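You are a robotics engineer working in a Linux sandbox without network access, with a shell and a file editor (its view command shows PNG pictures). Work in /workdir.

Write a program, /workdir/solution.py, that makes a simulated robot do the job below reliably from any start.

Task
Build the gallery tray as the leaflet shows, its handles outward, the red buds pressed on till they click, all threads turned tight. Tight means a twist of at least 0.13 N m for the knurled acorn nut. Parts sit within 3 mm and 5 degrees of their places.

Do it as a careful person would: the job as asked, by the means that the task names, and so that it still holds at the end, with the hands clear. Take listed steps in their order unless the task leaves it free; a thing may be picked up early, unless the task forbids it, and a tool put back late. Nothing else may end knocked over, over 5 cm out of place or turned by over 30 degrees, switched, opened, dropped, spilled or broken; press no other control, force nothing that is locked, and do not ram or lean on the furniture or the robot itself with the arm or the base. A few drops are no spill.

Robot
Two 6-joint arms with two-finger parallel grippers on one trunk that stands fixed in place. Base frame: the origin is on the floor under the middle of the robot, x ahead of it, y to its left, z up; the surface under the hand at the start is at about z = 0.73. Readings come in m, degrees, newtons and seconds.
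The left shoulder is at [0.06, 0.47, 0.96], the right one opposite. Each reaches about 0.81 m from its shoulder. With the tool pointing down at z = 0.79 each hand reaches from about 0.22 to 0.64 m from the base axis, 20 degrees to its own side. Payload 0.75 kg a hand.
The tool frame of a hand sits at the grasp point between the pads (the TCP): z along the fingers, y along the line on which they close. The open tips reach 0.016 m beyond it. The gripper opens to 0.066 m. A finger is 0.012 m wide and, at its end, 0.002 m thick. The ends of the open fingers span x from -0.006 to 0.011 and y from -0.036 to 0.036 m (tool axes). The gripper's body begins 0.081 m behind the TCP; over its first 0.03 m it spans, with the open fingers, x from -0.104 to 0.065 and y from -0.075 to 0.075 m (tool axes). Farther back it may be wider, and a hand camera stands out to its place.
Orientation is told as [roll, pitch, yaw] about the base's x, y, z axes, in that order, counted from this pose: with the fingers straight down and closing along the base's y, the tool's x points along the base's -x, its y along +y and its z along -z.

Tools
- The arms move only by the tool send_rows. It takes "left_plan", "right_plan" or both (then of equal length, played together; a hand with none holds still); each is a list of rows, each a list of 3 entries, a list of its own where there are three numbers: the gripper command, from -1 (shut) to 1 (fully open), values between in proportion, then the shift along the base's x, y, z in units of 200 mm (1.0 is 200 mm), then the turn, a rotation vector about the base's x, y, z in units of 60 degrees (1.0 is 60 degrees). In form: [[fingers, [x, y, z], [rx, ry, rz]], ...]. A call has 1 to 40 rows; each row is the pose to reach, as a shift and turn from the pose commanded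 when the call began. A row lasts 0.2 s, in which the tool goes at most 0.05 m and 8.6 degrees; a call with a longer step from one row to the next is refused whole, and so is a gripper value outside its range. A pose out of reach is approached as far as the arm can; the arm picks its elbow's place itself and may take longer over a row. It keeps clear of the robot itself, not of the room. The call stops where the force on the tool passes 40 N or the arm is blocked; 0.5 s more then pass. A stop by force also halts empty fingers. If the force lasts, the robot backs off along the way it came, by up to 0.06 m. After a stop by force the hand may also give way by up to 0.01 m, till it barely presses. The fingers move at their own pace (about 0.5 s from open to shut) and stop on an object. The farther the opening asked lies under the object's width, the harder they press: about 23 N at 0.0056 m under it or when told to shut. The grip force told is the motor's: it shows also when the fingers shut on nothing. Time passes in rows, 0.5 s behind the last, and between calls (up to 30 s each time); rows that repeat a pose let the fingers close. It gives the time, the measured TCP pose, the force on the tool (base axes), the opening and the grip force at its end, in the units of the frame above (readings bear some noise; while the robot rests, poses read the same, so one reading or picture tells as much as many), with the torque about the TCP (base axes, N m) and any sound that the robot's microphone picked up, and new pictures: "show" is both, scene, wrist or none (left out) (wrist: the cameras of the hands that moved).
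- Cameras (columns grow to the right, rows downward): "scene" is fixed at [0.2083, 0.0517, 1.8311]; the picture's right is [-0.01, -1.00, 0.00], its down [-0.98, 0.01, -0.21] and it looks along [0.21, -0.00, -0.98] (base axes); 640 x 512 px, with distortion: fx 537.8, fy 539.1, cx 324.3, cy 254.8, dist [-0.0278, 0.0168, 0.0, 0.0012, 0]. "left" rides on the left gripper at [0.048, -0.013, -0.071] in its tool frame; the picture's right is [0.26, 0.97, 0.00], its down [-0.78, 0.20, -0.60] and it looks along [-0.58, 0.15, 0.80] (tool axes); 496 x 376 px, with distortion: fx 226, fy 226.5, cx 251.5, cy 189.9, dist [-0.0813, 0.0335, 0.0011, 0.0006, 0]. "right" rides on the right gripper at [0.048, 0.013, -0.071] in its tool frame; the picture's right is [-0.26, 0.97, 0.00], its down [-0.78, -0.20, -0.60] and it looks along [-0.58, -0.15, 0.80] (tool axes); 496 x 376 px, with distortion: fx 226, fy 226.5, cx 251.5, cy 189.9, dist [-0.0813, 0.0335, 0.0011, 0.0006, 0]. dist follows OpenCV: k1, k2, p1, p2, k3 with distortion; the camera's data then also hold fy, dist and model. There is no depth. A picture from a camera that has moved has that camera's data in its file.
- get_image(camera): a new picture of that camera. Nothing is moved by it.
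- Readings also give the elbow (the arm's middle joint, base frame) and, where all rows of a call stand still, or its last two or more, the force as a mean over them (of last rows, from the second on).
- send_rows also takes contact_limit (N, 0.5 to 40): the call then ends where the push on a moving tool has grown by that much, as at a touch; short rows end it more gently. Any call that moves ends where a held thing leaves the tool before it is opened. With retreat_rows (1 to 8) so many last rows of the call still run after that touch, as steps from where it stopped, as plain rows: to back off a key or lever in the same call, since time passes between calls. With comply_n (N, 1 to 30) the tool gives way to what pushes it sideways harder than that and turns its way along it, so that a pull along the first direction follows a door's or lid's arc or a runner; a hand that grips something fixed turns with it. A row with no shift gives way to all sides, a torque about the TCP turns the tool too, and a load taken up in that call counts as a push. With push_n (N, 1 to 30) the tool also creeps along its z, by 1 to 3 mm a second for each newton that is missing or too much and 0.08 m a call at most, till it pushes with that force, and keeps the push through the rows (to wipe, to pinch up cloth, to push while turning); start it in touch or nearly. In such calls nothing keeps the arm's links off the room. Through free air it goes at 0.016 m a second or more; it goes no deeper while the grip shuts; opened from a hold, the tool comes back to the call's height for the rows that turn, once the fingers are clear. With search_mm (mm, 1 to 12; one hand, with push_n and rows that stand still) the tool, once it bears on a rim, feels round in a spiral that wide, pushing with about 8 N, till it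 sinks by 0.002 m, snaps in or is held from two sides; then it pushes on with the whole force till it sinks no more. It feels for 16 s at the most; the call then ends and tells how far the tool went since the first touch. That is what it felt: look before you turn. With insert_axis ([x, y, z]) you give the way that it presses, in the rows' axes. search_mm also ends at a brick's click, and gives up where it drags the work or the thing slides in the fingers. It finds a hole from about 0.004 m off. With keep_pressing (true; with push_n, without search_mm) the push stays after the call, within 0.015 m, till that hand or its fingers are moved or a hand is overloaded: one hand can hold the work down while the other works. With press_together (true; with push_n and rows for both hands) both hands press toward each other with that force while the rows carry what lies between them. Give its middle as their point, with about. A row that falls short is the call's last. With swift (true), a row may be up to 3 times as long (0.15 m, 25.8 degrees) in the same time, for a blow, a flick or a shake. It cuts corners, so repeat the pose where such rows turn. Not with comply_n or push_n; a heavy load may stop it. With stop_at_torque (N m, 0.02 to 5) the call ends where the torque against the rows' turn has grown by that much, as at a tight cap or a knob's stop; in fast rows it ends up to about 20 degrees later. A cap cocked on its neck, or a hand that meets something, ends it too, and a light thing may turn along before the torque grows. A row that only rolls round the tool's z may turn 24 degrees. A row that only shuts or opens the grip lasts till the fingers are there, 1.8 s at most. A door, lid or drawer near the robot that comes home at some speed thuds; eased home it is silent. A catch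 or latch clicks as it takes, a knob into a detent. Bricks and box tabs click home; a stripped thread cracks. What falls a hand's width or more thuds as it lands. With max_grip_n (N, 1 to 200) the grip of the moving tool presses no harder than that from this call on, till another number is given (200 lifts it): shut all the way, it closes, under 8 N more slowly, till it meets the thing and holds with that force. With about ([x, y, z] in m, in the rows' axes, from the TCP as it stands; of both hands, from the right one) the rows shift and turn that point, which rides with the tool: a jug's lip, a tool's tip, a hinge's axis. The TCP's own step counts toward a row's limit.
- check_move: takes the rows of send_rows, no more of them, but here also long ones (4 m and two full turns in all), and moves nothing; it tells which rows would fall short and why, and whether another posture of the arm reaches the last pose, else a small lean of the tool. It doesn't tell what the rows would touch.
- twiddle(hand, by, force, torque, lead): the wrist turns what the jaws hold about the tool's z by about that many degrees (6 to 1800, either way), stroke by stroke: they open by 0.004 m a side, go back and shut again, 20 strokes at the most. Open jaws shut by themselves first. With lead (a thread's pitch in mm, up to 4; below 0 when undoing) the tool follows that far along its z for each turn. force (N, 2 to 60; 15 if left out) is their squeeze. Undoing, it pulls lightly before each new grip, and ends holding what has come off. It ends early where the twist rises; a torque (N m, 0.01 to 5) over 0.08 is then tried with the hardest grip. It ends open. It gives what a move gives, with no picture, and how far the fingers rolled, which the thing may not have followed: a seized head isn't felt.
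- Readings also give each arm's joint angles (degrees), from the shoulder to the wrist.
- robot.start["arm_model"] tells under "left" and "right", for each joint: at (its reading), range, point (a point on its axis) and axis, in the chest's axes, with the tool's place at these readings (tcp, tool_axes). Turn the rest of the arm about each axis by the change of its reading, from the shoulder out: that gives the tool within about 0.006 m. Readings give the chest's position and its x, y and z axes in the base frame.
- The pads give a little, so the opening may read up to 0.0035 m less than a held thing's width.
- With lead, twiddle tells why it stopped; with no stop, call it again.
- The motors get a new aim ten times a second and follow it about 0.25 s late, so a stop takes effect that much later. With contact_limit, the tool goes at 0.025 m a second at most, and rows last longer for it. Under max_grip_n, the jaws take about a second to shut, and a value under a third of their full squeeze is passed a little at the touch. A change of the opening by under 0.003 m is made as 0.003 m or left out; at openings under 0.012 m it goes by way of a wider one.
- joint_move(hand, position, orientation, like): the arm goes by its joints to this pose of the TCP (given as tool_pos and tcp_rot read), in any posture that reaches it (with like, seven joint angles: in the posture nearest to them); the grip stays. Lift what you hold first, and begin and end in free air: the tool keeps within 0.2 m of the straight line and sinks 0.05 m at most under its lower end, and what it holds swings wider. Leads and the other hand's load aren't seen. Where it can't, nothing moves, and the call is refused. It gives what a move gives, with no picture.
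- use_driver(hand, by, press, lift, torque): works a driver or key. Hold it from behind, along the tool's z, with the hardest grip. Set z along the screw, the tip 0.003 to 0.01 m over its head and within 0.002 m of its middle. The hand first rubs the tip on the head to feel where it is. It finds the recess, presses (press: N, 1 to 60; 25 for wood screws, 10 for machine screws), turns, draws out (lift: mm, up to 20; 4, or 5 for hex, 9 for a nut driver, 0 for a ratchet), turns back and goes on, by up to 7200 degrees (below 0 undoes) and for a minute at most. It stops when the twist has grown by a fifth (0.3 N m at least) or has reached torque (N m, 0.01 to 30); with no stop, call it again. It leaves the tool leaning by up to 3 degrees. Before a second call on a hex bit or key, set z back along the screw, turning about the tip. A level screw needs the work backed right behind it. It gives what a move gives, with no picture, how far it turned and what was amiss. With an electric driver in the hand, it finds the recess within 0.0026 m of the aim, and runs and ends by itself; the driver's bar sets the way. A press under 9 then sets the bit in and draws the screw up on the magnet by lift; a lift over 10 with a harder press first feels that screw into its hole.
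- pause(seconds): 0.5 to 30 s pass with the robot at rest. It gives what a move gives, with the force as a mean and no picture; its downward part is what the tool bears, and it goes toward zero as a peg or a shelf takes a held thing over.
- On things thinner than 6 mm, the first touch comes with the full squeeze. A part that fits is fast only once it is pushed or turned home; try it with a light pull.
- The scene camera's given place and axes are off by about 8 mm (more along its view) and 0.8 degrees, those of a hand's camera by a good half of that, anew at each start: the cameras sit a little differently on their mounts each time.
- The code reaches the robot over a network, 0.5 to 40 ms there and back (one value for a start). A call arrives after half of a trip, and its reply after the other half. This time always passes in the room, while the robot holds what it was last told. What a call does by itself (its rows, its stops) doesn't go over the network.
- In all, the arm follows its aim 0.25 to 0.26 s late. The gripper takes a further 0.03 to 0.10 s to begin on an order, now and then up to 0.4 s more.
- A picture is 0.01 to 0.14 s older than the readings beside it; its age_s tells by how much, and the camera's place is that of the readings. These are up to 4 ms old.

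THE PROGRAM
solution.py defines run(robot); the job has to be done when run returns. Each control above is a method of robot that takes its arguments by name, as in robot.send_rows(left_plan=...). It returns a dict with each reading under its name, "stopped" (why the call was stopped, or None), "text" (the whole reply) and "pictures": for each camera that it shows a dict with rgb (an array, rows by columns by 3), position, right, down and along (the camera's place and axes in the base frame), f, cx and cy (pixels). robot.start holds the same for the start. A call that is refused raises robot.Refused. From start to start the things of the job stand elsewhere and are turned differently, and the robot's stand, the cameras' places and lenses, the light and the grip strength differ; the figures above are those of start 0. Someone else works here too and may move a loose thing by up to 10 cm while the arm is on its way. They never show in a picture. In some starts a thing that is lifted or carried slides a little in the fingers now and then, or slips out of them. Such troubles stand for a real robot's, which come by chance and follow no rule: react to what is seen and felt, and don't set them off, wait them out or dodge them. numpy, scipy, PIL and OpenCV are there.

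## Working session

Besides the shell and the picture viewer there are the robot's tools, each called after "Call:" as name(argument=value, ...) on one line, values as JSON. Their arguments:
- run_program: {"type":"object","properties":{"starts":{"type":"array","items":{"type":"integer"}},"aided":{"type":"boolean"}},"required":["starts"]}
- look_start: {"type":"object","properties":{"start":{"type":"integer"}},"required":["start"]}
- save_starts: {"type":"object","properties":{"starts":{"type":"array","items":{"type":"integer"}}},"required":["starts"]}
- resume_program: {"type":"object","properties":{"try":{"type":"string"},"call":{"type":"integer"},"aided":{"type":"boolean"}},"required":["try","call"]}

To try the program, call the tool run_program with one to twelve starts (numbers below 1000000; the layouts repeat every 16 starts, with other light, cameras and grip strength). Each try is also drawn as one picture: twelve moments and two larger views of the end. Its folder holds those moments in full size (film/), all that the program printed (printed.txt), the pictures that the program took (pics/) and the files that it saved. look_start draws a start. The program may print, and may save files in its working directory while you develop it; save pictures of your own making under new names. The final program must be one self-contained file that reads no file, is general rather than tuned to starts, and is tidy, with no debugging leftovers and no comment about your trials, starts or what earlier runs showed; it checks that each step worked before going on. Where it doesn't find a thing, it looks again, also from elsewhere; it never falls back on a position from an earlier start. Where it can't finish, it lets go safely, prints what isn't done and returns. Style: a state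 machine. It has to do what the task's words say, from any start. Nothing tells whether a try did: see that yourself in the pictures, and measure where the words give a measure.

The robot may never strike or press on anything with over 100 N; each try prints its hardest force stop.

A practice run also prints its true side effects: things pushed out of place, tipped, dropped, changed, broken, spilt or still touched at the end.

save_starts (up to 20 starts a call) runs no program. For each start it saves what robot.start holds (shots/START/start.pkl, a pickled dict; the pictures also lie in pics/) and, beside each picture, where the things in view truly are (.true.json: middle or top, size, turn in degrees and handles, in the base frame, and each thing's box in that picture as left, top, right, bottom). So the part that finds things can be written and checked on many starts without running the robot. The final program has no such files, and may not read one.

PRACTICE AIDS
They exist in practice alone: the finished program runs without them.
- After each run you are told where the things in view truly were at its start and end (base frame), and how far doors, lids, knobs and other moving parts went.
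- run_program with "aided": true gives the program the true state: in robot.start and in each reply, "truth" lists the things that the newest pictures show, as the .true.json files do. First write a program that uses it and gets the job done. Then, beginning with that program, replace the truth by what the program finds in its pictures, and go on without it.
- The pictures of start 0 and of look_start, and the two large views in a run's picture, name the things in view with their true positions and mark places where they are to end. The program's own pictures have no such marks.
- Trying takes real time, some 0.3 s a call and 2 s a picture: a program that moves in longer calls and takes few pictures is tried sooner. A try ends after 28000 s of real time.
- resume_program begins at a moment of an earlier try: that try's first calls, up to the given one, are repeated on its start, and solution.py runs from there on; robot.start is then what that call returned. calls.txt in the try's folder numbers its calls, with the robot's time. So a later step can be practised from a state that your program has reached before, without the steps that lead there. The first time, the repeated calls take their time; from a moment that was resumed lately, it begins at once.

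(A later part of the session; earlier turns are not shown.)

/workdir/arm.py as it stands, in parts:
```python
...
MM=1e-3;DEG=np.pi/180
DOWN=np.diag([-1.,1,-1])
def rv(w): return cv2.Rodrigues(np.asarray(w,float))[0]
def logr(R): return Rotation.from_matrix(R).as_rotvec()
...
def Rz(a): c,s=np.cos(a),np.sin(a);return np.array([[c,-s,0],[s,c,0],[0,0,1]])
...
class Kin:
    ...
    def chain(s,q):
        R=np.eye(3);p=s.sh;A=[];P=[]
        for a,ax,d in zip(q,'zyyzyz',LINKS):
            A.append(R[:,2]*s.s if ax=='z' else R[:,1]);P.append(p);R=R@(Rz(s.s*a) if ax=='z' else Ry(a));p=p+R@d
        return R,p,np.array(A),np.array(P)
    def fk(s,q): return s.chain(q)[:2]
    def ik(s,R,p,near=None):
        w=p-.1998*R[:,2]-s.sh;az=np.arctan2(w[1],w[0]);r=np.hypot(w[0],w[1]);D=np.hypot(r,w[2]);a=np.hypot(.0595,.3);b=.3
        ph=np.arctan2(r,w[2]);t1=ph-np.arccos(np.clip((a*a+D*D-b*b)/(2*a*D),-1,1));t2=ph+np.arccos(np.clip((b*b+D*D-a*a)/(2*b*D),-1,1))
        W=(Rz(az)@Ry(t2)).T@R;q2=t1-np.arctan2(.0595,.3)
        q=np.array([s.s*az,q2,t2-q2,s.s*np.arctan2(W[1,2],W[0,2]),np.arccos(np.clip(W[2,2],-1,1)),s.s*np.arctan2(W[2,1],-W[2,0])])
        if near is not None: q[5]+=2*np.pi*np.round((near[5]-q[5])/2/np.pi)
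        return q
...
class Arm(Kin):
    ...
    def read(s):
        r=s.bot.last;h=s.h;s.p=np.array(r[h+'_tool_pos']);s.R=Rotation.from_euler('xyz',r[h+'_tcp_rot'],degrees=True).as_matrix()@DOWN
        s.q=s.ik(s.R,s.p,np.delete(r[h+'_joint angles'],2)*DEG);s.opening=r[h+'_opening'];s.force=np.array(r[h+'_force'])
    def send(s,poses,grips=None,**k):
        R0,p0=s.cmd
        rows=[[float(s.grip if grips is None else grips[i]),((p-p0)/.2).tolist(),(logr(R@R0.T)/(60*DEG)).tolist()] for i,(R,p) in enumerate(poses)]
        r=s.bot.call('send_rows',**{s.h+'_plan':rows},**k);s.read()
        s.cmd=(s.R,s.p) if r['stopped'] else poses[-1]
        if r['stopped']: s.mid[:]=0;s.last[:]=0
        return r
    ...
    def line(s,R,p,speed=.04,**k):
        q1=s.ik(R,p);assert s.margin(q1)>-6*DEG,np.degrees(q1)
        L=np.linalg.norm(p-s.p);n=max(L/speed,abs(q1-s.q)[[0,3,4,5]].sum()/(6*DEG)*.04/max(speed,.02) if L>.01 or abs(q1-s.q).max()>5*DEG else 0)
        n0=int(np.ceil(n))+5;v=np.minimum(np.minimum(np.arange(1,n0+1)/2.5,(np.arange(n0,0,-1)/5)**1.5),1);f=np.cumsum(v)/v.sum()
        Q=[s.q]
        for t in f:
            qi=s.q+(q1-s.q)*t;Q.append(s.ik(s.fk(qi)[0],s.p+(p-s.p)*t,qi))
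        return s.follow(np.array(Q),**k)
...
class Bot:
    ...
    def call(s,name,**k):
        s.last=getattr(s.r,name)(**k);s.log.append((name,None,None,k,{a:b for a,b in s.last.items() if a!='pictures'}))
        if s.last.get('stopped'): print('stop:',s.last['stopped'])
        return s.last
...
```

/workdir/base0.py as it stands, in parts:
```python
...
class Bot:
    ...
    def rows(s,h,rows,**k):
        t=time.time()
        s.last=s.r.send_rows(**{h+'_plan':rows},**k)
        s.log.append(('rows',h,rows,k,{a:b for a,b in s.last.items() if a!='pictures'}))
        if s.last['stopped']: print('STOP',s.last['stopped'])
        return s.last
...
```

Call:
run_program(starts=[0], aided=true)

```text
start 0: the program ran to its end; ended at 123 s after 66 calls; force stops 0; side effects: none; picture: runs/007_start0/film.png
truly, at the start (base frame, m): cast foot frame middle [0.54, 0.045, 0.779], turned -90.0 degrees; chased oblong plate middle [0.54, 0.338, 0.747], turned -90.0 degrees; baluster middle [0.403, 0.175, 0.755], turned -90.0 degrees; baluster middle [0.349, 0.185, 0.755], turned 39.0 degrees; baluster middle [0.427, 0.282, 0.755], turned -90.0 degrees; baluster middle [0.285, 0.18, 0.738], turned 89.0 degrees; baluster middle [0.335, 0.08, 0.755], turned -31.0 degrees; baluster middle [0.349, 0.455, 0.755], turned 113.0 degrees; gallery rail middle [0.54, -0.252, 0.751], turned -90.0 degrees; scroll handle middle [0.372, -0.306, 0.756], turned -90.0 degrees; scroll handle middle [0.372, 0.396, 0.756], turned 90.0 degrees; rosette middle [0.391, -0.095, 0.744], turned -135.0 degrees; rosette middle [0.329, 0.135, 0.744], turned -148.0 degrees; knurled acorn nut middle [0.314, -0.144, 0.749], turned 62.0 degrees; knurled acorn nut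 middle [0.377, -0.252, 0.749], turned -16.0 degrees; knurled acorn nut middle [0.288, -0.021, 0.739], turned -105.0 degrees
truly, at the end (base frame, m): cast foot frame middle [0.54, 0.045, 0.779], turned -90.0 degrees; chased oblong plate middle [0.54, 0.338, 0.747], turned -90.0 degrees; baluster middle [0.403, 0.175, 0.755], turned -90.0 degrees; baluster middle [0.349, 0.185, 0.755], turned 39.0 degrees; baluster middle [0.427, 0.282, 0.755], turned -90.0 degrees; baluster middle [0.285, 0.18, 0.738], turned 89.0 degrees; baluster middle [0.335, 0.08, 0.755], turned -31.0 degrees; baluster middle [0.349, 0.455, 0.755], turned 113.0 degrees; gallery rail middle [0.54, -0.252, 0.751], turned -90.0 degrees; scroll handle middle [0.372, -0.306, 0.756], turned -90.0 degrees; scroll handle middle [0.372, 0.396, 0.756], turned 90.0 degrees; rosette middle [0.391, -0.095, 0.744], turned -135.0 degrees; rosette middle [0.329, 0.135, 0.744], turned -148.0 degrees; knurled acorn nut middle [0.314, -0.144, 0.749], turned 62.0 degrees; knurled acorn nut middle [0.377, -0.252, 0.749], turned -16.0 degrees; knurled acorn nut middle [0.288, -0.021, 0.739], turned -105.0 degrees
 0.28 0.16 0.1  0.19]
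[-1.   0.1 -1.3] [ 0.2 -0.1  0. ] [-2.3 -1.1 -0.2] [-0.   0.5  0. ] [ 0.6 -0.3  0.2] [ 0.1 -0.1 -0.1] [0.2  0.6  0.29 0.1  0.12 0.23]
[-0.1  1.3  0.5] [-0.1  0.2  0.5] [2.2 0.1 0.6] [-0.4 -0.5  0.1] [-0.8 -0.2 -0.7] [ 0.3  0.2 -0.3] [0.2  0.6  0.29 0.1  0.1  0.1 ]
[-1.9 -0.1 -0.8] [ 0.3  0.1 -0.3] [-1.  -1.7 -0. ] [-0.1  0.4  0. ] [1.6 0.6 1.2] [-0.1 -0.1 -0.1] [0.2  0.62 0.1  0.12 0.1  0.1 ]
 down [ 2.6  0.5 -3.4] [-0.1 -0.8  0. ]
 down [-2.2  0.6 -7.8] [0.1 0.5 0.1]
 down [  0.2  -0.3 -12. ] [ 0.1 -0.1 -0.2]
 down [  0.9  -1.6 -15.6] [-0.1 -0.1 -0.1]
[-1.5  3.3 -6.6] [0.2 1.3 0.8] [ 0.  -1.8 -1.7] [-0.2  0.1 -0.2] [-1.3 -0.3  2.2] [-0.   0.1 -0.4] [0.23 0.78 0.1  0.1  0.1  0.1 ]
[-0.4  2.2 -3.2] [ 0.2 -0.1 -0.5] [-0.4 -0.3 -1.3] [0.  0.4 0. ] [-0.4 -0.1  0.6] [0.1 0.2 0.4] [0.23 0.97 0.72 0.1  0.25 0.1 ]
[-0.6 -2.6  1.2] [-0.1 -0.5 -0.1] [0.4 0.3 1. ] [ 0.  -0.1 -0.1] [ 0.1  1.7 -5.3] [0.1 0.4 0. ] [0.23 0.99 0.6  0.1  0.14 0.18]
[ 1.1 -0.5  6.1] [-0.1 -0.5  0. ] [-3.2  0.4 -4. ] [0.1 0.8 0.1] [ 2.1 -1.4  3.3] [-0.2 -0.2  0.1] [0.23 0.89 0.12 0.13 0.1  0.18]
[ 3.4 -0.4  5.4] [-0.3 -1.1  0. ] [-0.2  0.5 -1.6] [0.  0.1 0. ] [-0.2 -0.2 -2.2] [0.  0.2 0. ] [0.23 0.75 0.21 0.13 0.17 0.18]
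[-0.9  1.7  2.7] [ 0.1  0.2 -0.3] [ 2.8 -0.8  2.1] [-0.2 -0.8 -0.3] [-3.1  0.1 -2.7] [0.2 0.6 0.2] [0.27 0.75 0.1  0.1  0.13 0.18]
 down [-0.8 -1.  -4.6] [0.  0.2 0.2]
 down [ 2.8 -1.3 -6. ] [-0.5 -0.9 -0.3]
 down [ -1.5   1.7 -10.7] [ 0.3  0.4 -0.2]
 down [  0.8  -0.1 -15. ] [-0.  -0.1 -0.1]
[ 3.4 -1.9  8.6] [-0.5 -0.2 -0.1] [-2.1  1.2 -1.6] [-0.2  0.2 -0.2] [-4.   2.7 -2.4] [ 0.5  0.8 -0. ] [0.27 0.78 0.1  0.23 0.1  0.18]
[-0.1 -0.9 -0.9] [-0.1  0.1 -0. ] [ 2.  -0.8  4.6] [-0.2 -0.8  0.1] [ 1.2 -0.8  0.5] [-0.1 -0.2 -0.1] [0.27 0.52 0.1  0.11 0.1  0.15]
[ 1.3 -1.9  1.6] [-0.2 -0.3  0.1] [-0.5  1.  -1.1] [0.  0.4 0.1] [ 0.7 -0.3 -1.1] [0.  0.  0.2] [0.28 0.42 0.1  0.11 0.1  0.1 ]
[-1.3 -0.3 -0.1] [ 0.2 -0.1 -0. ] [-1.1  1.9 -0.2] [0.3 0.3 0.5] [-0.5 -1.4 -0.8] [-0.5  0.1 -0.4] [0.28 0.42 0.1  0.17 0.1  0.1 ]
[2.9 0.4 2.5] [ 0.  -0.4 -0.4] [ 0.5 -0.3  0.2] [ 0.1 -0.4  0.3] [-0.8  0.8 -0.3] [0.1 0.2 0.3] [0.32 0.38 0.1  0.1  0.1  0.32]
[-3.6  2.3 -2.6] [ 0.2  0.7 -0. ] [ 1.1 -1.4  0.9] [-0.  -0.3 -0.1] [ 1.9 -0.2  1.3] [-0.3  0.   0.1] [0.26 0.38 0.1  0.1  0.1  0.17]
 down [ 1.9 -1.  -1.4] [-0.1 -0.6 -0.3]
 down [ 0.5  0.4 -8.5] [-0.2  0.1  0.3]
 down [  0.7   1.  -12.2] [ 0.1 -0.2  0.1]
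 down [ -1.7   0.4 -16.8] [ 0.4  0.3 -0.1]
164.0897479057312 123.0
```

```bash
cd /workdir; cat runs/007*/printed.txt
```

```text
[-1.8 -0.3 -2.7] [-0.3  0.6 -0.2] [-1.5 -1.3  0.8] [-0.3  0.4  0.3] [ 0.1  4.2 -2.3] [ 0.4 -0.1 -0.4] [0.28 0.6  0.36 0.33 0.1  0.23]
[-2.  -1.1  0.5] [-0.3  0.4  0.2] [ 1.1 -1.3  0.6] [-0.3 -0.3  0.1] [-0.7  1.2 -0.7] [ 0.3  0.1 -0.1] [0.27 0.6  0.34 0.21 0.1  0.19]
[-0.9 -1.3 -0.6] [-0.   0.3 -0.1] [2.  0.3 0.3] [-0.3 -0.3 -0.1] [0.8 0.9 1.1] [-0.1 -0.1 -0.1] [0.2  0.6  0.28 0.16 0.1  0.19]
[-1.   0.1 -1.3] [ 0.2 -0.1  0. ] [-2.3 -1.1 -0.2] [-0.   0.5  0. ] [ 0.6 -0.3  0.2] [ 0.1 -0.1 -0.1] [0.2  0.6  0.29 0.1  0.12 0.23]
[-0.1  1.3  0.5] [-0.1  0.2  0.5] [2.2 0.1 0.6] [-0.4 -0.5  0.1] [-0.8 -0.2 -0.7] [ 0.3  0.2 -0.3] [0.2  0.6  0.29 0.1  0.1  0.1 ]
[-1.9 -0.1 -0.8] [ 0.3  0.1 -0.3] [-1.  -1.7 -0. ] [-0.1  0.4  0. ] [1.6 0.6 1.2] [-0.1 -0.1 -0.1] [0.2  0.62 0.1  0.12 0.1  0.1 ]
 down [ 2.6  0.5 -3.4] [-0.1 -0.8  0. ]
 down [-2.2  0.6 -7.8] [0.1 0.5 0.1]
 down [  0.2  -0.3 -12. ] [ 0.1 -0.1 -0.2]
 down [  0.9  -1.6 -15.6] [-0.1 -0.1 -0.1]
[-1.5  3.3 -6.6] [0.2 1.3 0.8] [ 0.  -1.8 -1.7] [-0.2  0.1 -0.2] [-1.3 -0.3  2.2] [-0.   0.1 -0.4] [0.23 0.78 0.1  0.1  0.1  0.1 ]
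[-0.4  2.2 -3.2] [ 0.2 -0.1 -0.5] [-0.4 -0.3 -1.3] [0.  0.4 0. ] [-0.4 -0.1  0.6] [0.1 0.2 0.4] [0.23 0.97 0.72 0.1  0.25 0.1 ]
[-0.6 -2.6  1.2] [-0.1 -0.5 -0.1] [0.4 0.3 1. ] [ 0.  -0.1 -0.1] [ 0.1  1.7 -5.3] [0.1 0.4 0. ] [0.23 0.99 0.6  0.1  0.14 0.18]
[ 1.1 -0.5  6.1] [-0.1 -0.5  0. ] [-3.2  0.4 -4. ] [0.1 0.8 0.1] [ 2.1 -1.4  3.3] [-0.2 -0.2  0.1] [0.23 0.89 0.12 0.13 0.1  0.18]
[ 3.4 -0.4  5.4] [-0.3 -1.1  0. ] [-0.2  0.5 -1.6] [0.  0.1 0. ] [-0.2 -0.2 -2.2] [0.  0.2 0. ] [0.23 0.75 0.21 0.13 0.17 0.18]
[-0.9  1.7  2.7] [ 0.1  0.2 -0.3] [ 2.8 -0.8  2.1] [-0.2 -0.8 -0.3] [-3.1  0.1 -2.7] [0.2 0.6 0.2] [0.27 0.75 0.1  0.1  0.13 0.18]
 down [-0.8 -1.  -4.6] [0.  0.2 0.2]
 down [ 2.8 -1.3 -6. ] [-0.5 -0.9 -0.3]
 down [ -1.5   1.7 -10.7] [ 0.3  0.4 -0.2]
 down [  0.8  -0.1 -15. ] [-0.  -0.1 -0.1]
[ 3.4 -1.9  8.6] [-0.5 -0.2 -0.1] [-2.1  1.2 -1.6] [-0.2  0.2 -0.2] [-4.   2.7 -2.4] [ 0.5  0.8 -0. ] [0.27 0.78 0.1  0.23 0.1  0.18]
[-0.1 -0.9 -0.9] [-0.1  0.1 -0. ] [ 2.  -0.8  4.6] [-0.2 -0.8  0.1] [ 1.2 -0.8  0.5] [-0.1 -0.2 -0.1] [0.27 0.52 0.1  0.11 0.1  0.15]
[ 1.3 -1.9  1.6] [-0.2 -0.3  0.1] [-0.5  1.  -1.1] [0.  0.4 0.1] [ 0.7 -0.3 -1.1] [0.  0.  0.2] [0.28 0.42 0.1  0.11 0.1  0.1 ]
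[-1.3 -0.3 -0.1] [ 0.2 -0.1 -0. ] [-1.1  1.9 -0.2] [0.3 0.3 0.5] [-0.5 -1.4 -0.8] [-0.5  0.1 -0.4] [0.28 0.42 0.1  0.17 0.1  0.1 ]
[2.9 0.4 2.5] [ 0.  -0.4 -0.4] [ 0.5 -0.3  0.2] [ 0.1 -0.4  0.3] [-0.8  0.8 -0.3] [0.1 0.2 0.3] [0.32 0.38 0.1  0.1  0.1  0.32]
[-3.6  2.3 -2.6] [ 0.2  0.7 -0. ] [ 1.1 -1.4  0.9] [-0.  -0.3 -0.1] [ 1.9 -0.2  1.3] [-0.3  0.   0.1] [0.26 0.38 0.1  0.1  0.1  0.17]
 down [ 1.9 -1.  -1.4] [-0.1 -0.6 -0.3]
 down [ 0.5  0.4 -8.5] [-0.2  0.1  0.3]
 down [  0.7   1.  -12.2] [ 0.1 -0.2  0.1]
 down [ -1.7   0.4 -16.8] [ 0.4  0.3 -0.1]
164.0897479057312 123.0
```

```bash
cd /workdir && cat > t9.py <<'E'
import pickle,sys
from arm import *
np.set_printoptions(linewidth=250,suppress=True,precision=2,formatter={'float':lambda x:'%5.2f'%x})
log=pickle.load(open(f'runs/{sys.argv[1]}/log.pkl','rb'));h='left';K=Kin(h)
def rd(r): return Rotation.from_euler('xyz',r[h+'_tcp_rot'],degrees=True).as_matrix()@DOWN,np.array(r[h+'_tool_pos'])
cmd=rd(log[0][4]);qm0=qc0=K.ik(*cmd)
for i,e in enumerate(log[1:]):
    r=e[4];qm=K.ik(*rd(r));rows=e[3]['left_plan'];row=rows[-1];cmd=(rv(np.array(row[2])*60*DEG)@cmd[0],cmd[1]+np.array(row[1])*.2);qc=K.ik(*cmd)
    if int(sys.argv[2])<=i<int(sys.argv[3]): print(i,len(rows),r['t'],'dc',((qc-qc0)/DEG)[[0,1,2,4]].clip(-9,9),'dm',((qm-qm0)/DEG)[[0,1,2,4]].clip(-9,9),'e',((qm-qc)/DEG)[[0,1,2,4]],r['left_force'])
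    qm0,qc0=qm,qc
E
python t9.py 007_start0 0 44
```

```text
0 17 4.0 dc [-9.00  8.26  6.79 -9.00] dm [-9.00  7.81  7.64 -9.00] e [ 0.30 -0.45  0.85  0.19] [-5.4, 3.1, -0.5]
1 6 5.7 dc [ 0.90 -1.41 -0.27  0.50] dm [ 0.13 -0.23 -0.34  0.38] e [-0.47  0.73  0.79  0.07] [-1.7, 1.4, -3.2]
2 6 7.4 dc [-0.81  1.26  1.22 -0.56] dm [-0.33 -0.04  0.69 -0.79] e [ 0.01 -0.57  0.26 -0.15] [2.6, -1.0, 1.1]
3 6 9.1 dc [ 0.67  0.40 -1.63  0.63] dm [ 0.14  0.26 -0.78  0.65] e [-0.53 -0.70  1.11 -0.13] [-6.4, 3.8, -0.6]
4 6 10.8 dc [-0.58  0.14 -0.13 -0.43] dm [-0.01  0.12 -0.23 -0.52] e [ 0.05 -0.72  1.02 -0.22] [-6.4, 2.3, -0.3]
5 6 12.5 dc [-0.03  0.01  0.90  0.50] dm [-0.03 -0.00  0.27  0.36] e [ 0.05 -0.74  0.39 -0.36] [0.6, -0.2, 1.3]
6 6 14.2 dc [ 0.60 -1.39 -0.86  0.14] dm [ 0.19 -0.02 -0.34  0.40] e [-0.36  0.63  0.91 -0.10] [0.1, 1.4, -3.4]
7 6 15.9 dc [-0.68 -0.17  0.74 -0.46] dm [-0.33 -0.13  0.04 -0.58] e [-0.01  0.67  0.21 -0.21] [6.5, -3.3, -0.3]
8 6 17.6 dc [ 0.60 -0.04  0.13  0.51] dm [ 0.03 -0.13  0.05  0.35] e [-0.58  0.58  0.14 -0.38] [7.1, -2.6, -0.7]
9 6 19.4 dc [ 0.18  1.22  0.61 -0.70] dm [ 0.31 -0.05  1.01 -0.82] e [-0.45 -0.69  0.53 -0.50] [3.0, 0.1, 1.4]
10 6 21.1 dc [-0.54  0.07 -0.96  0.52] dm [ 0.01  0.09 -0.37  0.73] e [ 0.11 -0.67  1.12 -0.29] [-7.2, 1.9, -0.7]
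11 6 22.8 dc [-0.14 -0.01 -0.03 -0.61] dm [-0.09  0.08 -0.21 -0.36] e [ 0.16 -0.59  0.94 -0.04] [-4.4, 1.1, -1.4]
12 6 24.5 dc [ 0.60 -1.27 -0.22  0.67] dm [-0.02 -0.23 -0.22  0.63] e [-0.46  0.45  0.94 -0.08] [1.5, 0.5, -2.7]
13 6 26.2 dc [ 0.21  1.26  0.00 -0.39] dm [ 0.03 -0.02  0.01 -0.75] e [-0.64 -0.83  0.95 -0.44] [-0.5, 0.1, 1.1]
14 6 27.9 dc [ 0.18  0.08 -0.01  0.76] dm [ 0.32  0.22 -0.09  0.82] e [-0.50 -0.69  0.86 -0.38] [-2.4, 1.9, 0.6]
15 6 29.7 dc [-0.61  0.09  0.86 -0.88] dm [ 0.00 -0.01  0.61 -0.69] e [ 0.12 -0.79  0.61 -0.19] [-0.6, -0.8, 1.3]
16 6 31.4 dc [-0.21  0.10 -0.69  0.01] dm [-0.08  0.27 -0.62  0.43] e [ 0.25 -0.61  0.68  0.23] [-6.9, 3.2, -0.3]
17 6 33.1 dc [-0.13 -1.37  0.48 -0.42] dm [-0.30 -0.12 -0.05 -0.28] e [ 0.08  0.64  0.15  0.37] [2.0, -1.0, -1.8]
18 8 35.2 dc [ 0.58  1.46  0.69 -0.77] dm [ 0.09  0.09  0.79 -1.51] e [-0.41 -0.72  0.25 -0.36] [1.8, -0.2, 2.9]
19 8 37.3 dc [ 0.08  0.41  0.24  0.30] dm [ 0.07  0.31  0.38  0.56] e [-0.41 -0.83  0.39 -0.11] [-0.2, 0.2, 2.3]
20 8 39.4 dc [ 0.01  0.40  0.19 -1.28] dm [ 0.09  0.43  0.14 -1.11] e [-0.33 -0.79  0.34  0.06] [-0.3, 1.2, 2.4]
21 7 41.4 dc [-0.46  0.27  0.37 -0.60] dm [ 0.03  0.43  0.02 -0.54] e [ 0.16 -0.63 -0.01  0.11] [-0.2, -1.1, 1.1]
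22 13 44.5 dc [ 3.19  9.00 -9.00  9.00] dm [ 2.36  9.00 -9.00  9.00] e [-0.68  0.01  0.26  0.40] [-11.1, 6.5, -0.9]
23 6 46.2 dc [ 0.38 -1.96 -0.07 -0.69] dm [ 0.46 -0.30 -0.39 -0.51] e [-0.59  1.67 -0.06  0.58] [2.6, -1.8, -2.4]
24 6 47.9 dc [-0.55 -0.34  0.52  0.22] dm [-0.04 -0.63  0.44  0.29] e [-0.08  1.39 -0.14  0.64] [0.9, -1.5, -1.6]
25 6 49.6 dc [ 0.79  3.50 -2.74  0.51] dm [ 0.22  1.51 -1.12 -0.49] e [-0.64 -0.60  1.47 -0.35] [-7.6, 5.5, 0.3]
26 6 51.3 dc [ 0.11  0.42 -1.41  0.99] dm [ 0.08  0.87 -2.04  1.55] e [-0.67 -0.14  0.85  0.20] [-9.0, 5.5, 0.6]
27 6 53.2 dc [ 0.03 -2.31  1.81 -0.76] dm [ 0.05 -0.34  0.28 -0.14] e [-0.65  1.84 -0.68  0.83] [8.5, -4.2, -1.5]
28 6 54.9 dc [-0.75 -1.75  2.64 -1.09] dm [-0.02 -2.12  3.12 -1.70] e [ 0.08  1.47 -0.20  0.22] [12.2, -7.4, -0.6]
29 6 56.6 dc [-0.29  2.31 -1.91  1.10] dm [-0.31  0.31 -0.55  0.64] e [ 0.07 -0.54  1.17 -0.25] [-7.9, 3.5, -0.4]
30 6 58.3 dc [ 0.02  0.07  1.45 -0.50] dm [-0.18  0.46  0.33 -0.30] e [-0.13 -0.14  0.05 -0.04] [2.2, -2.3, 1.3]
31 6 60.0 dc [-0.29 -2.88  1.18 -0.69] dm [-0.22 -1.26  0.70 -0.34] e [-0.06  1.48 -0.43  0.31] [12.5, -6.6, 0.5]
32 6 61.7 dc [-0.07  2.10  0.48 -0.35] dm [-0.06  0.31  1.36 -0.47] e [-0.05 -0.31  0.45  0.18] [-5.8, 2.8, 0.6]
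33 6 63.5 dc [-0.01  0.06 -2.08  0.41] dm [-0.01  0.44 -2.24  0.80] e [-0.06  0.08  0.28  0.58] [-10.0, 4.3, -1.2]
34 6 65.2 dc [ 0.53 -2.59  1.76 -0.60] dm [ 0.02 -1.20  1.21 -0.80] e [-0.56  1.47 -0.27  0.37] [10.8, -5.4, -1.0]
35 6 66.9 dc [ 0.05  1.89  0.31  0.61] dm [ 0.01  0.40  0.59  0.22] e [-0.60 -0.02  0.01 -0.02] [4.5, -2.4, 1.1]
36 6 68.6 dc [ 0.03 -0.01 -0.74  0.19] dm [ 0.03  0.24 -0.34  0.20] e [-0.60  0.23  0.40 -0.02] [4.4, -1.4, 0.3]
37 6 70.3 dc [ 0.36  1.32 -2.05  0.53] dm [ 0.25  0.92 -1.80  0.88] e [-0.71 -0.17  0.66  0.33] [-10.9, 6.0, -1.3]
38 6 72.0 dc [ 0.11  0.40 -0.25 -0.69] dm [ 0.12  0.35 -0.56 -0.80] e [-0.70 -0.22  0.35  0.23] [-1.3, 2.4, 1.1]
39 6 73.7 dc [-0.01  0.05  0.72  0.64] dm [ 0.09 -0.12  1.14  0.37] e [-0.61 -0.39  0.77 -0.05] [-0.2, 0.5, 0.7]
40 7 75.7 dc [-0.54  0.29 -0.51 -0.83] dm [-0.01  0.46 -0.51 -0.35] e [-0.08 -0.22  0.77  0.44] [-10.4, 5.7, -0.4]
41 7 77.6 dc [-0.09 -1.52  0.90 -0.87] dm [-0.10 -0.25  0.74 -1.70] e [-0.09  1.05  0.61 -0.39] [11.7, -7.3, -0.6]
42 9 79.9 dc [ 0.01  1.71  0.44  0.60] dm [-0.03  0.18  0.55  0.77] e [-0.14 -0.48  0.72 -0.22] [1.3, -1.3, 1.1]
43 8 82.0 dc [ 0.54  0.35  0.34 -1.40] dm [ 0.02  0.43 -0.00 -1.03] e [-0.66 -0.40  0.38  0.14] [-1.1, 1.5, 1.0]
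```

```bash
cd /workdir && cat > t9.py <<'E'
import pickle,sys
from arm import *
np.set_printoptions(linewidth=250,suppress=True,precision=2,formatter={'float':lambda x:'%5.2f'%x})
log=pickle.load(open(f'runs/{sys.argv[1]}/log.pkl','rb'));h='left';K=Kin(h)
def rd(r): return Rotation.from_euler('xyz',r[h+'_tcp_rot'],degrees=True).as_matrix()@DOWN,np.array(r[h+'_tool_pos'])
def fused(r):
    R,p=rd(r);q=np.delete(r[h+'_joint angles'],2)*DEG;R1,p1,A,P=K.chain(q);J=np.r_[np.cross(A,p1-P).T/.0001,A.T/(.06*DEG),np.eye(6)/(.04*DEG)]
    e=np.r_[(p-p1)/.0001,logr(R@R1.T)/(.06*DEG),np.zeros(6)];x=np.linalg.lstsq(J,e,rcond=None)[0];return q+x,e-J@x,e
cmd=rd(log[0][4]);qm0=qc0=K.ik(*cmd);RS=[];E0=[]
for i,e in enumerate(log[1:]):
    if e[0]!='send_rows' and e[0]!='rows': continue
    r=e[4];qm,res,e0=fused(r);RS.append(res);E0.append(e0);rows=e[3]['left_plan'] if e[0]=='send_rows' else e[2];row=rows[-1];cmd=(rv(np.array(row[2])*60*DEG)@cmd[0],cmd[1]+np.array(row[1])*.2);qc=K.ik(*cmd)
    if int(sys.argv[2])<=i<int(sys.argv[3]): print(i,'dc',((qc-qc0)/DEG)[[1,2,4]].clip(-9,9),'dm',((qm-qm0)/DEG)[[1,2,4]].clip(-9,9),'e',((qm-qc)/DEG)[[1,2,4]],'raw',np.array(r[h+'_joint angles'])[[1,3,5]],r['left_tcp_rot'])
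    qm0,qc0=qm,qc
print(np.mean(RS,0),np.std(RS,0));print(np.mean(E0,0),np.std(E0,0))
E
python t9.py 007_start0 0 22;python t9.py 006_start0 2 22; python - <<'E'
import pickle
log=pickle.load(open('/workdir/runs/005_start20/log.pkl','rb'))
e=[e for e in log if e[0]=='pic' and e[1]=='left'][0]
print({k:v for k,v in e[3]['pictures']['left'].items() if k!='rgb'})
E
```

```text
0 dc [ 8.26  6.79 -9.00] dm [ 7.80  7.64 -9.00] e [-0.45  0.85  0.20] raw [25.90 84.90 69.60] [-0.3, 0.6, 1.2]
1 dc [-1.41 -0.27  0.50] dm [-0.24 -0.30  0.33] e [ 0.71  0.82  0.03] raw [25.70 84.60 69.90] [-0.3, 0.4, 1.7]
2 dc [ 1.26  1.22 -0.56] dm [ 0.00  0.62 -0.70] e [-0.54  0.22 -0.11] raw [25.70 85.20 69.20] [0.4, -0.1, 1.0]
3 dc [ 0.40 -1.63  0.63] dm [ 0.22 -0.72  0.59] e [-0.72  1.13 -0.15] raw [25.90 84.50 69.80] [-0.3, 0.4, 1.6]
4 dc [ 0.14 -0.13 -0.43] dm [ 0.13 -0.25 -0.46] e [-0.72  1.02 -0.19] raw [26.00 84.30 69.40] [-0.3, -0.3, 1.5]
5 dc [ 0.01  0.90  0.50] dm [ 0.00  0.26  0.35] e [-0.74  0.38 -0.34] raw [26.00 84.50 69.70] [0.3, 0.1, 1.3]
6 dc [-1.39 -0.86  0.14] dm [-0.04 -0.30  0.33] e [ 0.61  0.94 -0.14] raw [26.00 84.20 70.00] [0.0, 0.3, 1.3]
7 dc [-0.17  0.74 -0.46] dm [-0.09 -0.04 -0.46] e [ 0.70  0.17 -0.14] raw [25.90 84.20 69.60] [-0.3, -0.3, 1.3]
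8 dc [-0.04  0.13  0.51] dm [-0.14  0.08  0.31] e [ 0.59  0.12 -0.34] raw [25.80 84.30 69.90] [-0.1, -0.1, 1.3]
9 dc [ 1.22  0.61 -0.70] dm [-0.00  0.92 -0.71] e [-0.63  0.42 -0.35] raw [25.80 85.20 69.20] [0.2, -0.1, 1.4]
10 dc [ 0.07 -0.96  0.52] dm [ 0.04 -0.28  0.62] e [-0.66  1.10 -0.25] raw [25.80 84.90 69.80] [0.0, 0.5, 1.4]
11 dc [-0.01 -0.03 -0.61] dm [ 0.09 -0.23 -0.32] e [-0.56  0.90  0.03] raw [25.90 84.70 69.50] [0.1, -0.1, 1.3]
12 dc [-1.27 -0.22  0.67] dm [-0.25 -0.18  0.56] e [ 0.45  0.94 -0.09] raw [25.70 84.50 70.00] [-0.1, 0.2, 1.9]
13 dc [ 1.26  0.00 -0.39] dm [-0.00 -0.01 -0.72] e [-0.81  0.93 -0.41] raw [25.70 84.50 69.30] [-0.4, -0.5, 1.5]
14 dc [ 0.08 -0.01  0.76] dm [ 0.19 -0.07  0.79] e [-0.70  0.87 -0.38] raw [25.80 84.40 70.10] [0.3, 0.2, 1.1]
15 dc [ 0.09  0.86 -0.88] dm [-0.01  0.61 -0.69] e [-0.79  0.61 -0.19] raw [25.80 85.00 69.40] [0.3, 0.1, 1.1]
16 dc [ 0.10 -0.69  0.01] dm [ 0.29 -0.64  0.47] e [-0.60  0.66  0.27] raw [26.10 84.40 69.90] [-0.1, 0.4, 1.4]
17 dc [-1.37  0.48 -0.42] dm [-0.11 -0.07 -0.27] e [ 0.66  0.11  0.41] raw [26.00 84.30 69.60] [-0.1, -0.1, 1.3]
18 dc [ 1.46  0.69 -0.77] dm [ 0.09  0.79 -1.51] e [-0.70  0.22 -0.32] raw [26.10 85.10 68.10] [-0.1, -0.8, 1.4]
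19 dc [ 0.41  0.24  0.30] dm [ 0.30  0.41  0.52] e [-0.82  0.38 -0.10] raw [26.40 85.50 68.60] [0.1, 0.5, 1.5]
20 dc [ 0.40  0.19 -1.28] dm [ 0.40  0.20 -1.18] e [-0.82  0.39 -0.01] raw [26.80 85.70 67.40] [0.1, -0.1, 1.2]
21 dc [ 0.27  0.37 -0.60] dm [ 0.43  0.01 -0.51] e [-0.65  0.02  0.07] raw [27.20 85.70 66.90] [-0.1, -0.1, 1.3]
[ 0.04 -0.15 -0.13 -0.07 -0.33  0.48 -0.02 -0.12  0.22 -0.18  0.37 -0.32] [ 0.29  0.27  0.27  0.47  0.53  0.43  0.66  0.67  0.57  0.39  0.50  0.28]
[ 0.78 -0.78 -0.10 -0.31 -0.56  0.75  0.00  0.00  0.00  0.00  0.00  0.00] [ 2.27  2.61  2.90  0.70  1.03  0.84  0.00  0.00  0.00  0.00  0.00  0.00]
{'position': array([ 0.2925, -0.0106,  1.0439]), 'right': array([-0.2526,  0.9666,  0.0435]), 'down': array([0.8506, 0.2005, 0.4862]), 'along': array([ 0.4611,  0.1599, -0.8729]), 'f': 226.0, 'cx': 251.5, 'cy': 189.9, 'fy': 226.5, 'dist': array([-0.0813,  0.0335,  0.0011,  0.0006,  0.    ]), 'model': 'radial', 'age_s': 0.101}Traceback (most recent call last):
  File "/workdir/t9.py", line 9, in <module>
    cmd=rd(log[0][4]);qm0=qc0=K.ik(*cmd);RS=[];E0=[]
           ~~~~~~^^^
IndexError: tuple index out of range
```

```bash
cd /workdir && cat > solution.py <<'E'
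import sys,time; sys.path.insert(0,'/workdir')
from arm import *
np.set_printoptions(linewidth=250,suppress=True,precision=2)
def run(robot):
    b=Bot(robot);a=b.arms['left'];t0=time.time()
    R=Rz(-.4)@DOWN;p=np.array([.48,.27,.9]);a.line(R,p)
    def show(s): a.read();print(s,b.last['t'],((a.p-p)*1e3).round(1),b.last['left_tcp_rot'],np.array(b.last['left_joint angles'])[[0,1,3,4,5,6]])
    for d,n in (([4,0,0],1),([2,0,0],1),([2,0,0],5),([1,0,0],5),([1,0,0],5),([1,0,0],5),([0,0,-6],5)):
        R0,p0=a.cmd;a.send([(R0,p0+np.array(d)*MM*(i+1)/n) for i in range(n)]);show('step %s %d'%(d,n))
        for i in range(2): b.call('pause',seconds=.5);show('  pause')
        a.send([a.cmd]);show('  hold')
    print(time.time()-t0,b.last['t'])
E
```

```text
(no output)
```

Call:
run_program(starts=[0], aided=true)

```text
start 0: the program ran to its end; ended at 33 s after 30 calls; force stops 0; side effects: none; picture: runs/008_start0/film.png
truly, at the start (base frame, m): cast foot frame middle [0.54, 0.045, 0.779], turned -90.0 degrees; chased oblong plate middle [0.54, 0.338, 0.747], turned -90.0 degrees; baluster middle [0.403, 0.175, 0.755], turned -90.0 degrees; baluster middle [0.349, 0.185, 0.755], turned 39.0 degrees; baluster middle [0.427, 0.282, 0.755], turned -90.0 degrees; baluster middle [0.285, 0.18, 0.738], turned 89.0 degrees; baluster middle [0.335, 0.08, 0.755], turned -31.0 degrees; baluster middle [0.349, 0.455, 0.755], turned 113.0 degrees; gallery rail middle [0.54, -0.252, 0.751], turned -90.0 degrees; scroll handle middle [0.372, -0.306, 0.756], turned -90.0 degrees; scroll handle middle [0.372, 0.396, 0.756], turned 90.0 degrees; rosette middle [0.391, -0.095, 0.744], turned -135.0 degrees; rosette middle [0.329, 0.135, 0.744], turned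 -148.0 degrees; knurled acorn nut middle [0.314, -0.144, 0.749], turned 62.0 degrees; knurled acorn nut middle [0.377, -0.252, 0.749], turned -16.0 degrees; knurled acorn nut middle [0.288, -0.021, 0.739], turned -105.0 degrees
truly, at the end (base frame, m): cast foot frame middle [0.54, 0.045, 0.779], turned -90.0 degrees; chased oblong plate middle [0.54, 0.338, 0.747], turned -90.0 degrees; baluster middle [0.403, 0.175, 0.755], turned -90.0 degrees; baluster middle [0.349, 0.185, 0.755], turned 39.0 degrees; baluster middle [0.427, 0.282, 0.755], turned -90.0 degrees; baluster middle [0.285, 0.18, 0.738], turned 89.0 degrees; baluster middle [0.335, 0.08, 0.755], turned -31.0 degrees; baluster middle [0.349, 0.455, 0.755], turned 113.0 degrees; gallery rail middle [0.54, -0.252, 0.751], turned -90.0 degrees; scroll handle middle [0.372, -0.306, 0.756], turned -90.0 degrees; scroll handle middle [0.372, 0.396, 0.756], turned 90.0 degrees; rosette middle [0.391, -0.095, 0.744], turned -135.0 degrees; rosette middle [0.329, 0.135, 0.744], turned -148.0 degrees; knurled acorn nut middle [0.314, -0.144, 0.749], turned 62.0 degrees; knurled acorn nut middle [0.377, -0.252, 0.749], turned -16.0 degrees; knurled acorn nut middle [0.288, -0.021, 0.739], turned -105.0 degrees
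step [4, 0, 0] 1 6.0 [ 3.2 -0.2 -1. ] [-0.8, 0.3, -22.9] [25.  26.5 83.6  0.9 70.1  1.7]
  pause 7.0 [ 3.5 -0.1 -0.9] [-0.8, 0.2, -22.9] [24.9 26.6 83.5  0.9 70.2  1.6]
  pause 8.0 [ 3.7 -0.1 -0.8] [-0.8, 0.2, -22.9] [24.9 26.6 83.5  0.9 70.2  1.6]
  hold 8.7 [ 3.8  0.  -1.1] [-0.8, 0.2, -22.9] [24.9 26.6 83.5  0.9 70.2  1.6]
step [2, 0, 0] 1 9.4 [ 5.1  0.8 -1.7] [-0.8, 0.3, -22.9] [24.8 26.8 83.3  0.9 70.2  1.5]
  pause 10.4 [ 5.4  0.7 -1.5] [-0.8, 0.3, -22.9] [24.7 26.8 83.2  0.9 70.3  1.5]
  pause 11.4 [ 5.6  0.7 -1.4] [-0.8, 0.2, -22.9] [24.7 26.9 83.1  0.9 70.3  1.5]
  hold 12.1 [ 5.5  0.8 -1.3] [-0.8, 0.2, -22.9] [24.7 26.9 83.1  0.9 70.3  1.5]
step [2, 0, 0] 5 13.6 [ 7.1  0.5 -2.2] [-0.8, 0.3, -23.0] [24.7 27.2 82.7  0.9 70.5  1.4]
  pause 14.6 [ 7.2  0.5 -2.1] [-0.8, 0.3, -23.0] [24.7 27.2 82.6  0.9 70.5  1.4]
  pause 15.6 [ 7.4  0.5 -2. ] [-0.8, 0.3, -23.0] [24.7 27.2 82.6  0.9 70.5  1.4]
  hold 16.3 [ 7.6  0.5 -1.9] [-0.8, 0.3, -22.9] [24.7 27.2 82.5  0.9 70.5  1.4]
step [1, 0, 0] 5 17.9 [ 8.4  0.3 -1.5] [-0.8, 0.3, -22.9] [24.6 27.4 82.2  0.9 70.7  1.4]
  pause 18.9 [ 8.6  0.3 -1.4] [-0.8, 0.3, -22.9] [24.6 27.5 82.1  0.9 70.7  1.4]
  pause 19.9 [ 8.8  0.3 -1.3] [-0.8, 0.3, -22.9] [24.6 27.5 82.1  0.9 70.7  1.3]
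  hold 20.6 [ 8.9  0.3 -1.3] [-0.8, 0.2, -22.9] [24.6 27.5 82.1  0.9 70.7  1.3]
step [1, 0, 0] 5 22.1 [ 9.3  0.3 -2.1] [-0.8, 0.4, -23.0] [24.6 27.6 81.9  0.9 70.8  1.3]
  pause 23.1 [ 9.5  0.3 -2. ] [-0.8, 0.4, -23.0] [24.6 27.7 81.9  0.9 70.8  1.3]
  pause 24.1 [ 9.7  0.3 -1.9] [-0.8, 0.3, -22.9] [24.6 27.7 81.9  0.9 70.8  1.3]
  hold 24.8 [ 9.8  0.3 -1.9] [-0.8, 0.3, -22.9] [24.6 27.7 81.8  0.9 70.8  1.3]
step [1, 0, 0] 5 26.3 [ 9.8  0.5 -1.8] [-0.8, 0.4, -22.9] [24.6 27.7 81.8  0.9 70.9  1.3]
  pause 27.3 [ 9.6  0.4 -1.9] [-0.8, 0.4, -22.9] [24.6 27.7 81.8  0.9 70.9  1.3]
  pause 28.3 [ 9.8  0.4 -1.9] [-0.8, 0.3, -22.9] [24.6 27.7 81.7  0.9 70.9  1.3]
  hold 29.0 [ 9.9  0.4 -1.9] [-0.8, 0.3, -22.9] [24.6 27.7 81.7  0.9 70.9  1.3]
step [0, 0, -6] 5 30.5 [13.  -0.6 -4.4] [-0.8, -0.3, -22.9] [24.5 28.  81.7  0.9 69.9  1.3]
  pause 31.5 [13.  -0.5 -4.6] [-0.8, -0.3, -22.9] [24.5 28.1 81.7  0.9 69.9  1.3]
  pause 32.5 [12.9 -0.4 -4.7] [-0.8, -0.3, -22.9] [24.5 28.1 81.7  0.9 69.9  1.3]
  hold 33.2 [12.9 -0.3 -4.8] [-0.8, -0.3, -22.9] [24.5 28.1 81.8  0.9 69.9  1.3]
44.426326751708984 33.2
```

```bash
cd /workdir && cat > solution.py <<'E'
import sys,time; sys.path.insert(0,'/workdir')
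from arm import *
np.set_printoptions(linewidth=250,suppress=True,precision=2)
def run(robot):
    b=Bot(robot);a=b.arms['left'];t0=time.time()
    R=Rz(-.4)@DOWN;p=np.array([.48,.27,.9]);a.line(R,p)
    R0,p0=a.cmd;a.send([(R0,p0+[.004,0,0]),(R0,p0+[.008,0,0])])
    def show(s,prev): print(s,((a.p-prev)*1e3).round(1),b.last['left_tcp_rot'],np.array(b.last['left_joint angles'])[[0,1,3,4,5,6]])
    for i in range(8):
        R0,p0=a.cmd;prev=a.p;a.send([(R0,p0+[-.002,0,0]),(R0,p0+[.001,0,0])]);show('jump',prev)
    for i in range(8):
        R0,p0=a.cmd;prev=a.p;a.send([(R0@Rz(.02),p0+[.0005,0,0]),(R0,p0+[.001,0,0])]);show('roll',prev)
    for i in range(8):
        R0,p0=a.cmd;prev=a.p;a.send([(R0,p0+[.0005,0,0]),(R0,p0+[.001,0,0])]);show('plain',prev)
    for d in [1]*6+[-1]*8:
        q=a.ik(*a.cmd);q[4]+=d*.15*DEG;prev=a.p;a.send([a.fk(q)]);show('q5',prev)
    for d in [1]*7+[-1]*9:
        q=a.ik(*a.cmd);q[3]+=d*.15*DEG;prev=a.p;a.send([a.fk(q)]);show('q4',prev)
    print(time.time()-t0,b.last['t'])
E
```

```text
(no output)
```

Call:
run_program(starts=[0], aided=true)

```text
start 0: the program ran to its end; ended at 49 s after 57 calls; force stops 0; side effects: none; picture: runs/009_start0/film.png
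truly, at the start (base frame, m): cast foot frame middle [0.54, 0.045, 0.779], turned -90.0 degrees; chased oblong plate middle [0.54, 0.338, 0.747], turned -90.0 degrees; baluster middle [0.403, 0.175, 0.755], turned -90.0 degrees; baluster middle [0.349, 0.185, 0.755], turned 39.0 degrees; baluster middle [0.427, 0.282, 0.755], turned -90.0 degrees; baluster middle [0.285, 0.18, 0.738], turned 89.0 degrees; baluster middle [0.335, 0.08, 0.755], turned -31.0 degrees; baluster middle [0.349, 0.455, 0.755], turned 113.0 degrees; gallery rail middle [0.54, -0.252, 0.751], turned -90.0 degrees; scroll handle middle [0.372, -0.306, 0.756], turned -90.0 degrees; scroll handle middle [0.372, 0.396, 0.756], turned 90.0 degrees; rosette middle [0.391, -0.095, 0.744], turned -135.0 degrees; rosette middle [0.329, 0.135, 0.744], turned -148.0 degrees; knurled acorn nut middle [0.314, -0.144, 0.749], turned 62.0 degrees; knurled acorn nut middle [0.377, -0.252, 0.749], turned -16.0 degrees; knurled acorn nut middle [0.288, -0.021, 0.739], turned -105.0 degrees
truly, at the end (base frame, m): cast foot frame middle [0.54, 0.045, 0.779], turned -90.0 degrees; chased oblong plate middle [0.54, 0.338, 0.747], turned -90.0 degrees; baluster middle [0.403, 0.175, 0.755], turned -90.0 degrees; baluster middle [0.349, 0.185, 0.755], turned 39.0 degrees; baluster middle [0.427, 0.282, 0.755], turned -90.0 degrees; baluster middle [0.285, 0.18, 0.738], turned 89.0 degrees; baluster middle [0.335, 0.08, 0.755], turned -31.0 degrees; baluster middle [0.349, 0.455, 0.755], turned 113.0 degrees; gallery rail middle [0.54, -0.252, 0.751], turned -90.0 degrees; scroll handle middle [0.372, -0.306, 0.756], turned -90.0 degrees; scroll handle middle [0.372, 0.396, 0.756], turned 90.0 degrees;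 rosette middle [0.391, -0.095, 0.744], turned -135.0 degrees; rosette middle [0.329, 0.135, 0.744], turned -148.0 degrees; knurled acorn nut middle [0.314, -0.144, 0.749], turned 62.0 degrees; knurled acorn nut middle [0.377, -0.252, 0.749], turned -16.0 degrees; knurled acorn nut middle [0.288, -0.021, 0.739], turned -105.0 degrees
 30.6 77.   1.  72.7 -0.4]
plain [0.2 0.  0. ] [-1.0, 0.2, -23.7] [23.7 30.6 76.9  1.  72.7 -0.4]
plain [ 1.2 -0.6 -0.4] [-1.0, 0.3, -23.7] [23.7 31.  76.4  1.  73.  -0.3]
plain [0.2 0.2 0.1] [-1.0, 0.3, -23.7] [23.7 31.  76.3  1.  73.  -0.3]
plain [1.3 0.4 0.5] [-1.0, 0.2, -23.6] [23.6 31.1 76.   1.  73.1 -0.3]
plain [ 1.1  0.5 -0.7] [-1.0, 0.2, -23.5] [23.5 31.3 75.8  1.  73.1 -0.3]
q5 [ 0.5 -0.2  0.5] [-1.0, 0.6, -23.5] [23.5 31.7 75.1  1.  73.8 -0.3]
q5 [ 0.3 -0.1  0. ] [-1.0, 0.5, -23.5] [23.5 31.7 75.1  1.  73.7 -0.3]
q5 [-0.6  0.4  0. ] [-1.0, 0.7, -23.5] [23.5 31.7 75.1  1.  74.  -0.3]
q5 [0. 0. 0.] [-1.0, 0.7, -23.5] [23.5 31.7 75.1  1.  74.  -0.3]
q5 [-0.6  0.3  0. ] [-1.0, 1.0, -23.5] [23.5 31.7 75.1  1.  74.2 -0.3]
q5 [-0.5  0.2  0. ] [-1.0, 1.1, -23.5] [23.5 31.7 75.1  1.  74.4 -0.3]
q5 [0.  0.1 0. ] [-1.0, 1.1, -23.5] [23.5 31.7 75.1  1.  74.4 -0.3]
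q5 [-0.3  0.2 -0.1] [-1.0, 1.3, -23.5] [23.5 31.8 75.   1.  74.6 -0.3]
q5 [ 0.4 -0.9  0. ] [-1.2, 1.1, -23.4] [23.4 31.8 75.   1.2 74.4 -0.3]
q5 [0.2 0.1 0. ] [-1.2, 1.1, -23.4] [23.4 31.8 74.9  1.2 74.4 -0.3]
q5 [ 2.7 -0.1 -0.1] [-1.0, 0.4, -23.3] [23.4 31.8 74.9  1.  73.7 -0.3]
q5 [-0.1  0.1  0. ] [-1.0, 0.4, -23.3] [23.4 31.8 74.9  1.  73.7 -0.3]
q5 [-0.2  0.1  0.1] [-1.0, 0.5, -23.3] [23.4 31.8 74.9  1.  73.8 -0.3]
q5 [ 0.  -0.9  0. ] [-1.2, 0.4, -23.3] [23.4 31.9 74.9  1.2 73.7 -0.2]
q4 [ 0.4 -0.1  0. ] [-1.2, 0.3, -23.2] [23.4 31.9 74.8  1.2 73.6 -0.2]
q4 [0.1 0.  0. ] [-1.2, 0.3, -23.2] [23.4 31.9 74.8  1.2 73.6 -0.2]
q4 [ 0.2 -0.2  0.1] [-1.2, 0.3, -23.2] [23.4 31.9 74.8  1.3 73.6 -0.2]
q4 [ 0.7 -1.2 -0.2] [-1.4, -0.1, -23.1] [23.4 31.9 74.8  1.5 73.3 -0.2]
q4 [0. 0. 0.] [-1.5, -0.1, -23.1] [23.4 31.9 74.8  1.5 73.3 -0.2]
q4 [-0.8 -1.4  0.3] [-1.9, -0.1, -23.0] [23.4 31.9 74.8  2.  73.3 -0.2]
q4 [-0.1  0.   0. ] [-1.9, 0.0, -23.0] [23.4 31.9 74.8  2.  73.3 -0.2]
q4 [0. 0. 0.] [-1.9, 0.0, -23.0] [23.4 31.9 74.8  2.  73.3 -0.2]
q4 [0. 0. 0.] [-1.9, 0.0, -23.0] [23.4 31.9 74.8  2.  73.3 -0.2]
q4 [ 1.  -0.4 -0.3] [-1.9, -0.3, -22.9] [23.4 31.9 74.8  2.  73.1 -0.2]
q4 [-1.1  1.8  0.1] [-1.6, 0.2, -23.0] [23.4 31.9 74.8  1.7 73.6 -0.2]
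q4 [ 0.3 -0.1  0. ] [-1.6, 0.1, -23.0] [23.3 31.9 74.8  1.7 73.5 -0.2]
q4 [ 0.6  1.5 -0.1] [-1.2, 0.1, -23.2] [23.3 31.9 74.8  1.2 73.5 -0.2]
q4 [0. 0. 0.] [-1.1, 0.1, -23.2] [23.3 31.9 74.8  1.2 73.5 -0.2]
q4 [0.1 0.1 0. ] [-1.1, 0.1, -23.2] [23.3 31.9 74.8  1.2 73.5 -0.2]
q4 [0.1 0.  0. ] [-1.1, 0.1, -23.2] [23.3 31.9 74.8  1.2 73.5 -0.2]
74.03121781349182 49.4
```

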